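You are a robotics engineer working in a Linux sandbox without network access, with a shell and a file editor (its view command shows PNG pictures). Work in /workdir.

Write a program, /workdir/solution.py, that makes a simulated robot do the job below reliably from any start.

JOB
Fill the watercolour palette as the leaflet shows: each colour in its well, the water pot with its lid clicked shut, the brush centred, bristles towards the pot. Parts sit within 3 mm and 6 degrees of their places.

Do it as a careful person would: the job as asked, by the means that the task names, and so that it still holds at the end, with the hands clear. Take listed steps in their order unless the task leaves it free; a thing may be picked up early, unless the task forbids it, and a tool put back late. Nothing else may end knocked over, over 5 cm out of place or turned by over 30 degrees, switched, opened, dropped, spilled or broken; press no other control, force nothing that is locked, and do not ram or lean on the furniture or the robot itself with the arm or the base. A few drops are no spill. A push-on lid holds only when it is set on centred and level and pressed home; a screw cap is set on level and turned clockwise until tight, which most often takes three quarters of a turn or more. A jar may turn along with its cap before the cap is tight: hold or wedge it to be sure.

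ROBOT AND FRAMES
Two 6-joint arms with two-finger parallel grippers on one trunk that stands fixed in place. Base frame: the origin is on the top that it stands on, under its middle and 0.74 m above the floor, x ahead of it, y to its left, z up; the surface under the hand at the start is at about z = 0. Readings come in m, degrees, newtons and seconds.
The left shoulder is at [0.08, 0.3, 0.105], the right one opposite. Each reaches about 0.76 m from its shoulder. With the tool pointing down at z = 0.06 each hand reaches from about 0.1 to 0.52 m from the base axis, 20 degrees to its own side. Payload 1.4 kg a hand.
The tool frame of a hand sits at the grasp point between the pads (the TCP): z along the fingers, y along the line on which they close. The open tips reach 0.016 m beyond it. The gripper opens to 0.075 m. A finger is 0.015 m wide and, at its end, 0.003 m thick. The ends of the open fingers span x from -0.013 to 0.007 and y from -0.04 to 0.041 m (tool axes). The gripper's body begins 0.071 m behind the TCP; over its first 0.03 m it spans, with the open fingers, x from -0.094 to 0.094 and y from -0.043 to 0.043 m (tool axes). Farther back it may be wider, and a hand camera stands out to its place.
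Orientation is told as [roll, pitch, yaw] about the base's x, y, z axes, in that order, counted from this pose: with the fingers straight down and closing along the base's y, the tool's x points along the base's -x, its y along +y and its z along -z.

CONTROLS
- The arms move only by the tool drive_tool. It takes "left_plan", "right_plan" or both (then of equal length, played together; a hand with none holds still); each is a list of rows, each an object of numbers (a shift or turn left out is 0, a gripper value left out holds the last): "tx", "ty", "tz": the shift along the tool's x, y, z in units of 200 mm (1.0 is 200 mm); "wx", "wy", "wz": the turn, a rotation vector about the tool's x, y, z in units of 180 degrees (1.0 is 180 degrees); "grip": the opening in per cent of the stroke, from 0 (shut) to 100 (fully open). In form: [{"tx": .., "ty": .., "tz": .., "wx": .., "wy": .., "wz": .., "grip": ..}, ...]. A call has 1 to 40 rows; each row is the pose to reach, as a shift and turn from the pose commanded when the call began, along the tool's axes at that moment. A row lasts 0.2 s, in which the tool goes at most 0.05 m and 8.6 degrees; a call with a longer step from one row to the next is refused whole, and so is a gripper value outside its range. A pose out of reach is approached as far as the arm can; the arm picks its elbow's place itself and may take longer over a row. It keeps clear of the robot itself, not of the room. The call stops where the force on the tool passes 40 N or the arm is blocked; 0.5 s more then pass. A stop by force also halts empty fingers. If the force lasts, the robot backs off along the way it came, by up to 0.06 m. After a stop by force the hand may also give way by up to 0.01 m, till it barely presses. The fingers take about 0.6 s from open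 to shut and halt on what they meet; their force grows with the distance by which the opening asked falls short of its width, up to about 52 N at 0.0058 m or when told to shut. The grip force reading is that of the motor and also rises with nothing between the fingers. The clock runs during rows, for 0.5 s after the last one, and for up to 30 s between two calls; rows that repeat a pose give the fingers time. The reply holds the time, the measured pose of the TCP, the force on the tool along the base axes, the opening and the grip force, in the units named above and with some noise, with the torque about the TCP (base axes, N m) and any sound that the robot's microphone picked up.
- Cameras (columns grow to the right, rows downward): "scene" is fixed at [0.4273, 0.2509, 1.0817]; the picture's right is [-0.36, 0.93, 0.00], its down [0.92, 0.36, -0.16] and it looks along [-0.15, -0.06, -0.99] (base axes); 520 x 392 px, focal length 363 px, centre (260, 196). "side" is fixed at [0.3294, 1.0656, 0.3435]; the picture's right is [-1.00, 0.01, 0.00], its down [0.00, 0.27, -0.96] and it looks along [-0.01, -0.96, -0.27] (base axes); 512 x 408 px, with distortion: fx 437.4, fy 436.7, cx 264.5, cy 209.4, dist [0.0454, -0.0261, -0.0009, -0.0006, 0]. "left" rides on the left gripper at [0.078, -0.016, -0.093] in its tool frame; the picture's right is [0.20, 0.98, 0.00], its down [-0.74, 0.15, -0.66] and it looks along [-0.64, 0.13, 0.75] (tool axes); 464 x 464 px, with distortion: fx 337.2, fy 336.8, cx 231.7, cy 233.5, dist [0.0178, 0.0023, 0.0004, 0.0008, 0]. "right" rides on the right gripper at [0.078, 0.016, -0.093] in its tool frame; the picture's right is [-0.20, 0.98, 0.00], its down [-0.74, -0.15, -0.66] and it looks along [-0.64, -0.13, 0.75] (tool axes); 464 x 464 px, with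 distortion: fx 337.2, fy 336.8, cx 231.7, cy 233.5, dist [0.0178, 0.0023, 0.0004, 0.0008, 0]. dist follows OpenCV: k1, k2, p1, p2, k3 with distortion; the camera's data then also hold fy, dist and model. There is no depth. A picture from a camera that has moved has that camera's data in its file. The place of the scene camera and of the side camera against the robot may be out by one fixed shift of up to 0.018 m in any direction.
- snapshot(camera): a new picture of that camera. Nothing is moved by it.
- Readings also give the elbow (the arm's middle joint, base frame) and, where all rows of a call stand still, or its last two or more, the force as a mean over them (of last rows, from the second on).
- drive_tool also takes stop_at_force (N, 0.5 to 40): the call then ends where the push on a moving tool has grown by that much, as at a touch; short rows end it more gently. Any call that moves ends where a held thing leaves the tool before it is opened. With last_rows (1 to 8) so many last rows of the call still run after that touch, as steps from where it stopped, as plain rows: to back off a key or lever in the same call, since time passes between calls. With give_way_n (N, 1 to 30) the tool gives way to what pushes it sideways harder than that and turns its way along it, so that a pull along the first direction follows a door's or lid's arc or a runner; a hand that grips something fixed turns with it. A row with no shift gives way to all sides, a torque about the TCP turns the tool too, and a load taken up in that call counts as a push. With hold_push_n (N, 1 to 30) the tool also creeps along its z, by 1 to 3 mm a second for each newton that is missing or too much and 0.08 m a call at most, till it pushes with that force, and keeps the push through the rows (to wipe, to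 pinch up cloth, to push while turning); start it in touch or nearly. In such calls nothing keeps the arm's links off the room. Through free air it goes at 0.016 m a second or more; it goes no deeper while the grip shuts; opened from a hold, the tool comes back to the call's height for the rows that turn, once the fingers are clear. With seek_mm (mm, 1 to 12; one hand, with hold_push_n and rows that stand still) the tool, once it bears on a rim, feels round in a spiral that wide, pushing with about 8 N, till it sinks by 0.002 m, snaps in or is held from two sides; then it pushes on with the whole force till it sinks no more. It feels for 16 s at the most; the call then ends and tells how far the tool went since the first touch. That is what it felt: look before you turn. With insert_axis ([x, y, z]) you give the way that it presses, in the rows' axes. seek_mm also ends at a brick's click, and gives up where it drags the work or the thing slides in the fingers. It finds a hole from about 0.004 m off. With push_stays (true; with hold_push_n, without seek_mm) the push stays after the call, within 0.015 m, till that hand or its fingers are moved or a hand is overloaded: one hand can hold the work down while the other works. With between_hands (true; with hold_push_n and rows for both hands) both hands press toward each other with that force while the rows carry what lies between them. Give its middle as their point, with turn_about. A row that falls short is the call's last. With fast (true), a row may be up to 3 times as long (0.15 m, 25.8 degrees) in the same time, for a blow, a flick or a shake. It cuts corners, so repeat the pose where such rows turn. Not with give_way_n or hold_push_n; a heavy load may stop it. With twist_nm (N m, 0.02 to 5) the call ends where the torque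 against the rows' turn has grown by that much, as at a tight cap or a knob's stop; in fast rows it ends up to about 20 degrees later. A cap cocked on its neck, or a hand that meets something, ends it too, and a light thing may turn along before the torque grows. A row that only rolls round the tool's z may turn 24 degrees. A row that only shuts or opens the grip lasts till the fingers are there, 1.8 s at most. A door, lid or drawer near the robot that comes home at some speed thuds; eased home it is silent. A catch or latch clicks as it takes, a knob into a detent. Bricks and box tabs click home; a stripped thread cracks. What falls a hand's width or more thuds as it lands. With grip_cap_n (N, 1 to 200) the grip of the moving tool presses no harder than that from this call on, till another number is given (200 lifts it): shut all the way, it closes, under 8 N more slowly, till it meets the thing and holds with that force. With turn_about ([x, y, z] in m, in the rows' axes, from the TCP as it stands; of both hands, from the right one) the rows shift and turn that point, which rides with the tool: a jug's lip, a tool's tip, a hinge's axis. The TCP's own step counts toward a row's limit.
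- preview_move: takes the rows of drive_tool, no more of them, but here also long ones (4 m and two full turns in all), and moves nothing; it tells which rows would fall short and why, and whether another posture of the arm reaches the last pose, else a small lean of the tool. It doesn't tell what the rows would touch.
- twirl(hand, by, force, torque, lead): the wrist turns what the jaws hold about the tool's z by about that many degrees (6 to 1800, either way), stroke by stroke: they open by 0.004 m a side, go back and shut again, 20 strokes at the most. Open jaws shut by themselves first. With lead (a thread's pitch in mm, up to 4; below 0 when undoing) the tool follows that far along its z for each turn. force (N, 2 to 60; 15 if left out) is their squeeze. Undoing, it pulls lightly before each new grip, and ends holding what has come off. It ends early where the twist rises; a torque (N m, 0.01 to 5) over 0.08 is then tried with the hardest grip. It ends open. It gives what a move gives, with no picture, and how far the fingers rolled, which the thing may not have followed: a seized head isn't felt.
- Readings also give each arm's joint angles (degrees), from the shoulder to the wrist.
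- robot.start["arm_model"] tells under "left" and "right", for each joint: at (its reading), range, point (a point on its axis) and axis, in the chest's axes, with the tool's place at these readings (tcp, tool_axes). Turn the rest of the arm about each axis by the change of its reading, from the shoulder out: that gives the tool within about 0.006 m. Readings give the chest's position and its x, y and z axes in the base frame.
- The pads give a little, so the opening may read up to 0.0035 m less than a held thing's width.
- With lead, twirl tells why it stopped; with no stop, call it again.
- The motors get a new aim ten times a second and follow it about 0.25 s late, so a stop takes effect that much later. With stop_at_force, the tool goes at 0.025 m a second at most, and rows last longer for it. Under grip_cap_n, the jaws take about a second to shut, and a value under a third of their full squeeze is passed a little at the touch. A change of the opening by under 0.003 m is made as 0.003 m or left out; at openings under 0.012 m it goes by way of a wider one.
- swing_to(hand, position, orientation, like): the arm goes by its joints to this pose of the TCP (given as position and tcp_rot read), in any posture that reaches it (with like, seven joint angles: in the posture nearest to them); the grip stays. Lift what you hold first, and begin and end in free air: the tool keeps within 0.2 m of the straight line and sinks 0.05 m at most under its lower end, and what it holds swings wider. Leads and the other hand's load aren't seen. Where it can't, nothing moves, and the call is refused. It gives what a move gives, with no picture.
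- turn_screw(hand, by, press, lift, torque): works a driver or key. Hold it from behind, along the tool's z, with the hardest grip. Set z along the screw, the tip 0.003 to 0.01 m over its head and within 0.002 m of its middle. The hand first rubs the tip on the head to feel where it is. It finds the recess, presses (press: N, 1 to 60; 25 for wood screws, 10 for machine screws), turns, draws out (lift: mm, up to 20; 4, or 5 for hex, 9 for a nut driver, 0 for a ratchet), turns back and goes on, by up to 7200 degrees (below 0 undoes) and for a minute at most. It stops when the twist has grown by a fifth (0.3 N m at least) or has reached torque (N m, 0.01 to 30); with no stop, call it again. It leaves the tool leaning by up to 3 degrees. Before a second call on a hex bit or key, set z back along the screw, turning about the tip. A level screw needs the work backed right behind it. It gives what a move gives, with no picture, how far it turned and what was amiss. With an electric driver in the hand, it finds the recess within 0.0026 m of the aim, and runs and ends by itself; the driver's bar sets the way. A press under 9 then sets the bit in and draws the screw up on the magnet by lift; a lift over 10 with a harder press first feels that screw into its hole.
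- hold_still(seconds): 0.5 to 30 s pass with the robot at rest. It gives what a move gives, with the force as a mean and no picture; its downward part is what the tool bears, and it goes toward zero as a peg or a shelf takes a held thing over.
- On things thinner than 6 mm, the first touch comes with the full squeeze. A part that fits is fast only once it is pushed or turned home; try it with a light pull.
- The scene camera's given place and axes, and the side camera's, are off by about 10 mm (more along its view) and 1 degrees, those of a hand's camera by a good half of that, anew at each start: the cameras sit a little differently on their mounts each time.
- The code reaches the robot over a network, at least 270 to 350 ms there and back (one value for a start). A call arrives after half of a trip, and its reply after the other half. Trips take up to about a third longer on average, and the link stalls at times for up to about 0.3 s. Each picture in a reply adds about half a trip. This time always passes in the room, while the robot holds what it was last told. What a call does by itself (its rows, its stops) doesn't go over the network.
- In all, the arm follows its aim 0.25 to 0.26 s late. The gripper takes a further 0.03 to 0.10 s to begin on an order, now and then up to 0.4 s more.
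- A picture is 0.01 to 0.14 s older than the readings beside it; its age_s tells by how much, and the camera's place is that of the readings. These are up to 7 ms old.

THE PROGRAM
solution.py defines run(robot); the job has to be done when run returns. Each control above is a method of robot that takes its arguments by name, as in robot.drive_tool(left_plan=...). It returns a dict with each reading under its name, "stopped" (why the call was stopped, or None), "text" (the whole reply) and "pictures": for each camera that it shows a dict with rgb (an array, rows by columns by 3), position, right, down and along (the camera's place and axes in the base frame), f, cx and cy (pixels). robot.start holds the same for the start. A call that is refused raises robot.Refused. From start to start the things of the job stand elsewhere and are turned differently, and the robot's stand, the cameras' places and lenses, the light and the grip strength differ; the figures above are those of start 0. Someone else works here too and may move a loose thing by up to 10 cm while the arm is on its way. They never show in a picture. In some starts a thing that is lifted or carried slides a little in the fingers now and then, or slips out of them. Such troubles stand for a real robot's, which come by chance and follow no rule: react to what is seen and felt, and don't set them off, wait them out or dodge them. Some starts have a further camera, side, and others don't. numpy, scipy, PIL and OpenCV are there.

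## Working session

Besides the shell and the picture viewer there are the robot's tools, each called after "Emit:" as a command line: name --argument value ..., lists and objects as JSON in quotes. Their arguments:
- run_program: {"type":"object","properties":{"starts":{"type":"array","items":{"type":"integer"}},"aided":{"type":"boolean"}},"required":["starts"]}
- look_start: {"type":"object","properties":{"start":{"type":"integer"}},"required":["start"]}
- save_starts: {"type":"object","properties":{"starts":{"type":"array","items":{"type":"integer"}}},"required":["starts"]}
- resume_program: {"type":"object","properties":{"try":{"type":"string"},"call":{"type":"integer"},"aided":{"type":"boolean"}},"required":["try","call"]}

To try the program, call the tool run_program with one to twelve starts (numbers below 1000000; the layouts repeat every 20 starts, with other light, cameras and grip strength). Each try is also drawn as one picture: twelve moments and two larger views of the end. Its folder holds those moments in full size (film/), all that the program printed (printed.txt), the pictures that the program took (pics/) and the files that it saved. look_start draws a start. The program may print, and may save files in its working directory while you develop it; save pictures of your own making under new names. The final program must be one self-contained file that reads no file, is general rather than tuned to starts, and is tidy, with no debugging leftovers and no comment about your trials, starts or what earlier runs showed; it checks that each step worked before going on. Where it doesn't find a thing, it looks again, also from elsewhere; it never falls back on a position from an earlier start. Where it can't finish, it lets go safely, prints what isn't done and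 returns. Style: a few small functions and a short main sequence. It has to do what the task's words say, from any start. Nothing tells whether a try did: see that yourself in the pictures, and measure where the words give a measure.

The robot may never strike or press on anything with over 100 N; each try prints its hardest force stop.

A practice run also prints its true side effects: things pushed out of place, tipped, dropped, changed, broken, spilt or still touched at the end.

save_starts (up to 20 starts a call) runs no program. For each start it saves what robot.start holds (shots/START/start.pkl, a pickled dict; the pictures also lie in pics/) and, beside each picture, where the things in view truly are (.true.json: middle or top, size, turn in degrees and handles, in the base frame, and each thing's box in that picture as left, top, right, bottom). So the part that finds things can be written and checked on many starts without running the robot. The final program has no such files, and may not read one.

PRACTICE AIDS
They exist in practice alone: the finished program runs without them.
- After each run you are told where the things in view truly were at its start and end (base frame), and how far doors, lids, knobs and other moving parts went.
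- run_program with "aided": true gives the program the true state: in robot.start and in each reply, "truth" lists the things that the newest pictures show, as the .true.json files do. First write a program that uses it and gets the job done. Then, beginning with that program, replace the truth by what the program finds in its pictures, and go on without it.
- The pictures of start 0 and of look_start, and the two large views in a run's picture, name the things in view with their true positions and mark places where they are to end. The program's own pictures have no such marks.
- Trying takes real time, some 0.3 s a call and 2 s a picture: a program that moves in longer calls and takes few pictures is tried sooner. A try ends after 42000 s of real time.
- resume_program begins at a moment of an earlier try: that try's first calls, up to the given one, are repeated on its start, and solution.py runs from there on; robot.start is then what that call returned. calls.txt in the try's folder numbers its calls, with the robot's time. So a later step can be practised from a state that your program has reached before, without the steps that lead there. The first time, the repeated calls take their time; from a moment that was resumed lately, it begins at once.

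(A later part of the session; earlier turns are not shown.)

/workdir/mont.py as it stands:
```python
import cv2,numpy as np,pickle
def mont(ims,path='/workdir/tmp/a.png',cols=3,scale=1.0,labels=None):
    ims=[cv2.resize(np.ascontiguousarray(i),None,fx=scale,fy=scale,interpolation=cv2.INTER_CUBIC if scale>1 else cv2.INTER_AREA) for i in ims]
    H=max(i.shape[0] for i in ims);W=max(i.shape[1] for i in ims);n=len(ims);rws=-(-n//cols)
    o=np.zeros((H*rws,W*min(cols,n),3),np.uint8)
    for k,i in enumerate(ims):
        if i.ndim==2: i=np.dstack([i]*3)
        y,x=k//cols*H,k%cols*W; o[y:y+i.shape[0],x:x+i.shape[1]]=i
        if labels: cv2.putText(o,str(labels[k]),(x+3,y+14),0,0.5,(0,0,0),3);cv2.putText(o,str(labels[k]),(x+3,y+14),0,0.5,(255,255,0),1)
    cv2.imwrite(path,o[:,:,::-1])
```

View /workdir/tmp/ends039.png

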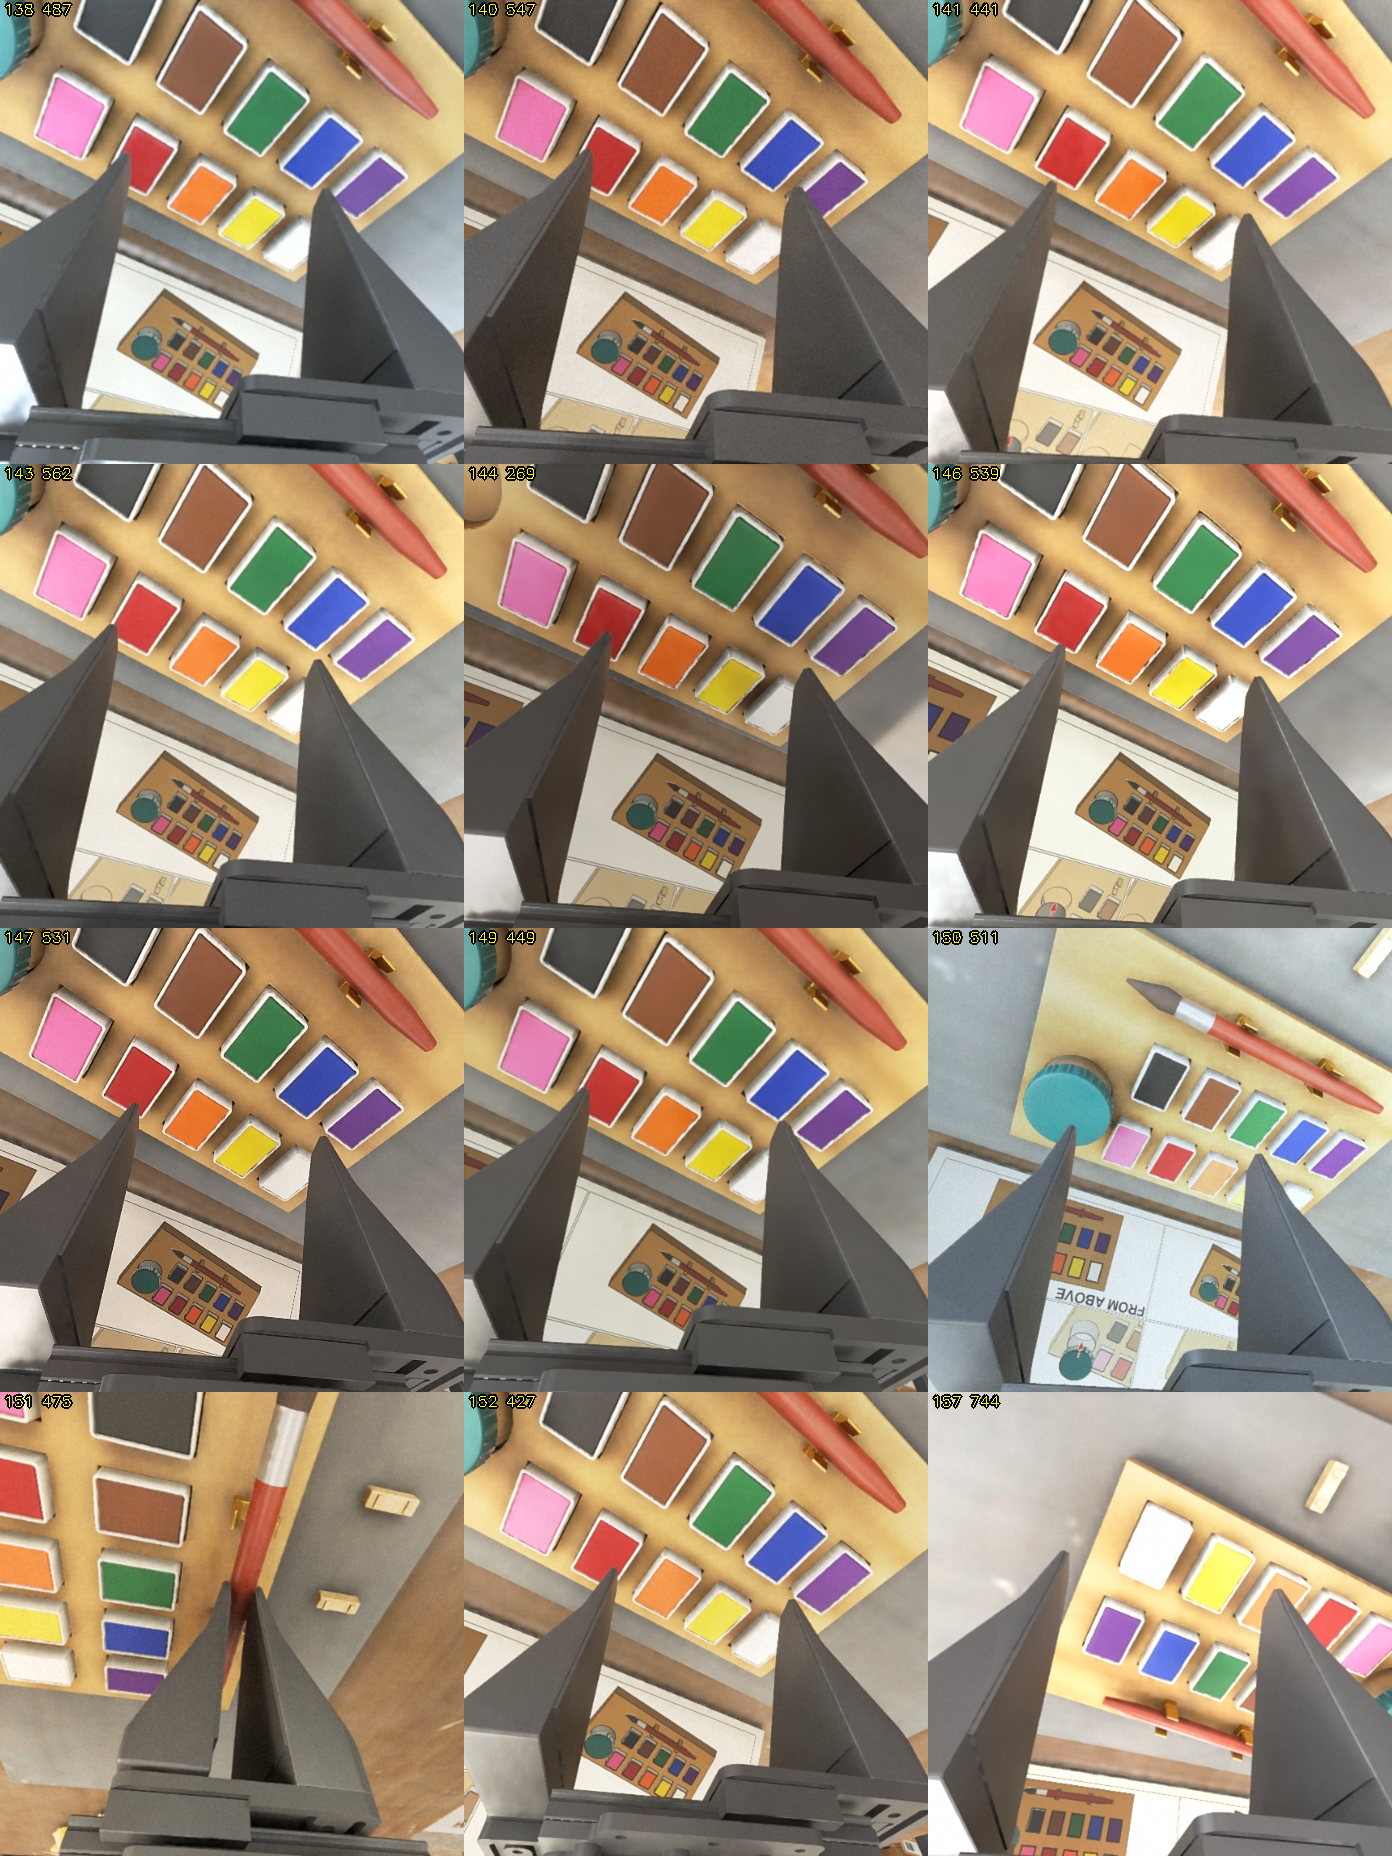

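View /workdir/tmp/whites039.png

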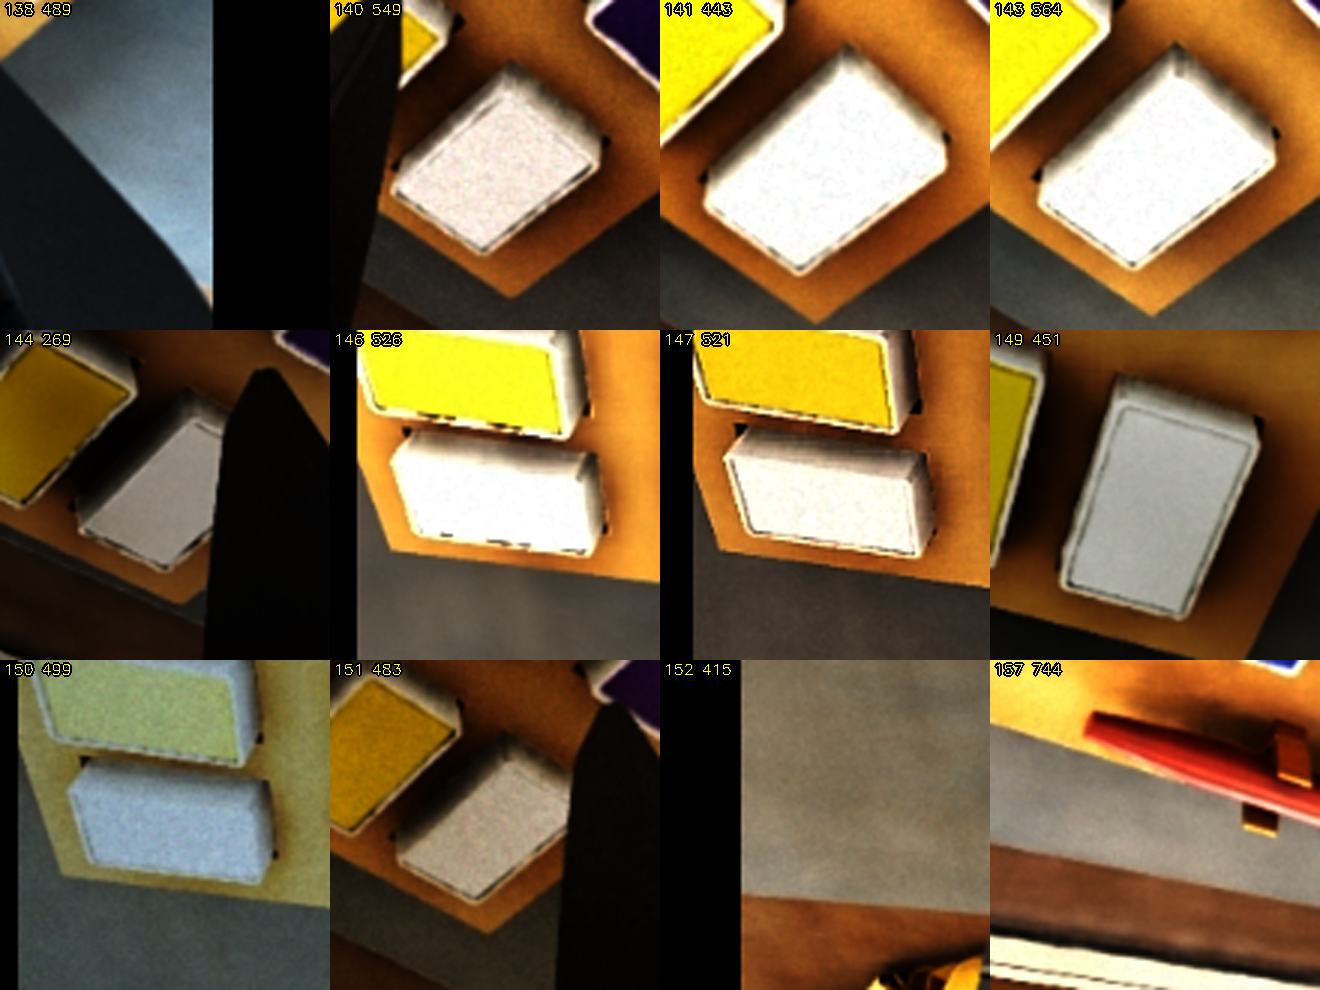

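```bash
cd /workdir; python3 - <<'EOF'
import cv2,glob,numpy as np
from mont import mont
T=[];lab=[]
for s,n,(x,y) in ((138,487,(285,245)),(152,427,(292,248)),(157,744,(234,150)),(150,511,(368,268))):
    c=cv2.imread(f'runs/039_start{s}/pics/{n}_left.png')[y-55:y+55,x-55:x+55,::-1]/255.
    T.append((255*(c/c.max())**4).astype(np.uint8)); lab.append(f'{s} {n}')
for s in (138,152,157,150):
    fs=sorted(glob.glob(f'runs/039_start{s}/pics/*_left.png'),key=lambda f:int(f.split('/')[-1].split('_')[0]))
    im=cv2.imread(fs[-2])[...,::-1]/255.; T.append(cv2.resize((255*im**2.5).astype(np.uint8),(110,110),interpolation=cv2.INTER_AREA)); lab.append(fs[-2].split('/')[-1])
mont(T[:4],cols=4,labels=lab,scale=3)
EOF
```

```text
(no output)
```

View /workdir/tmp/a.png

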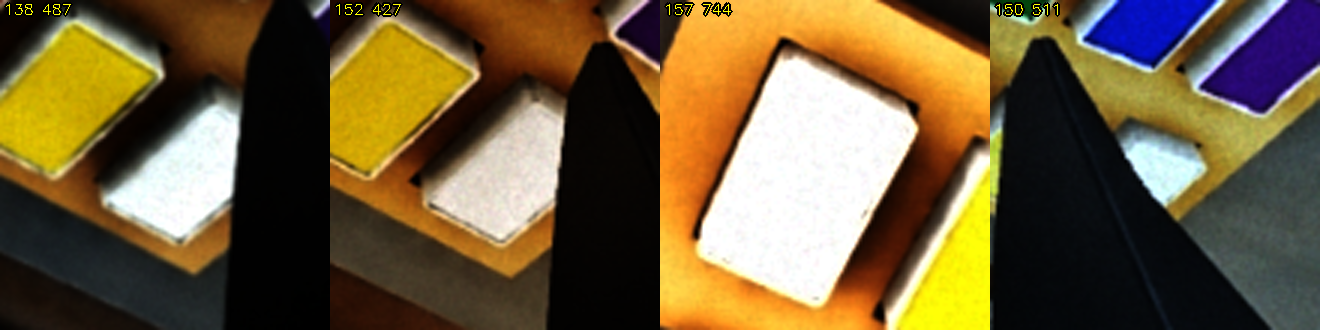

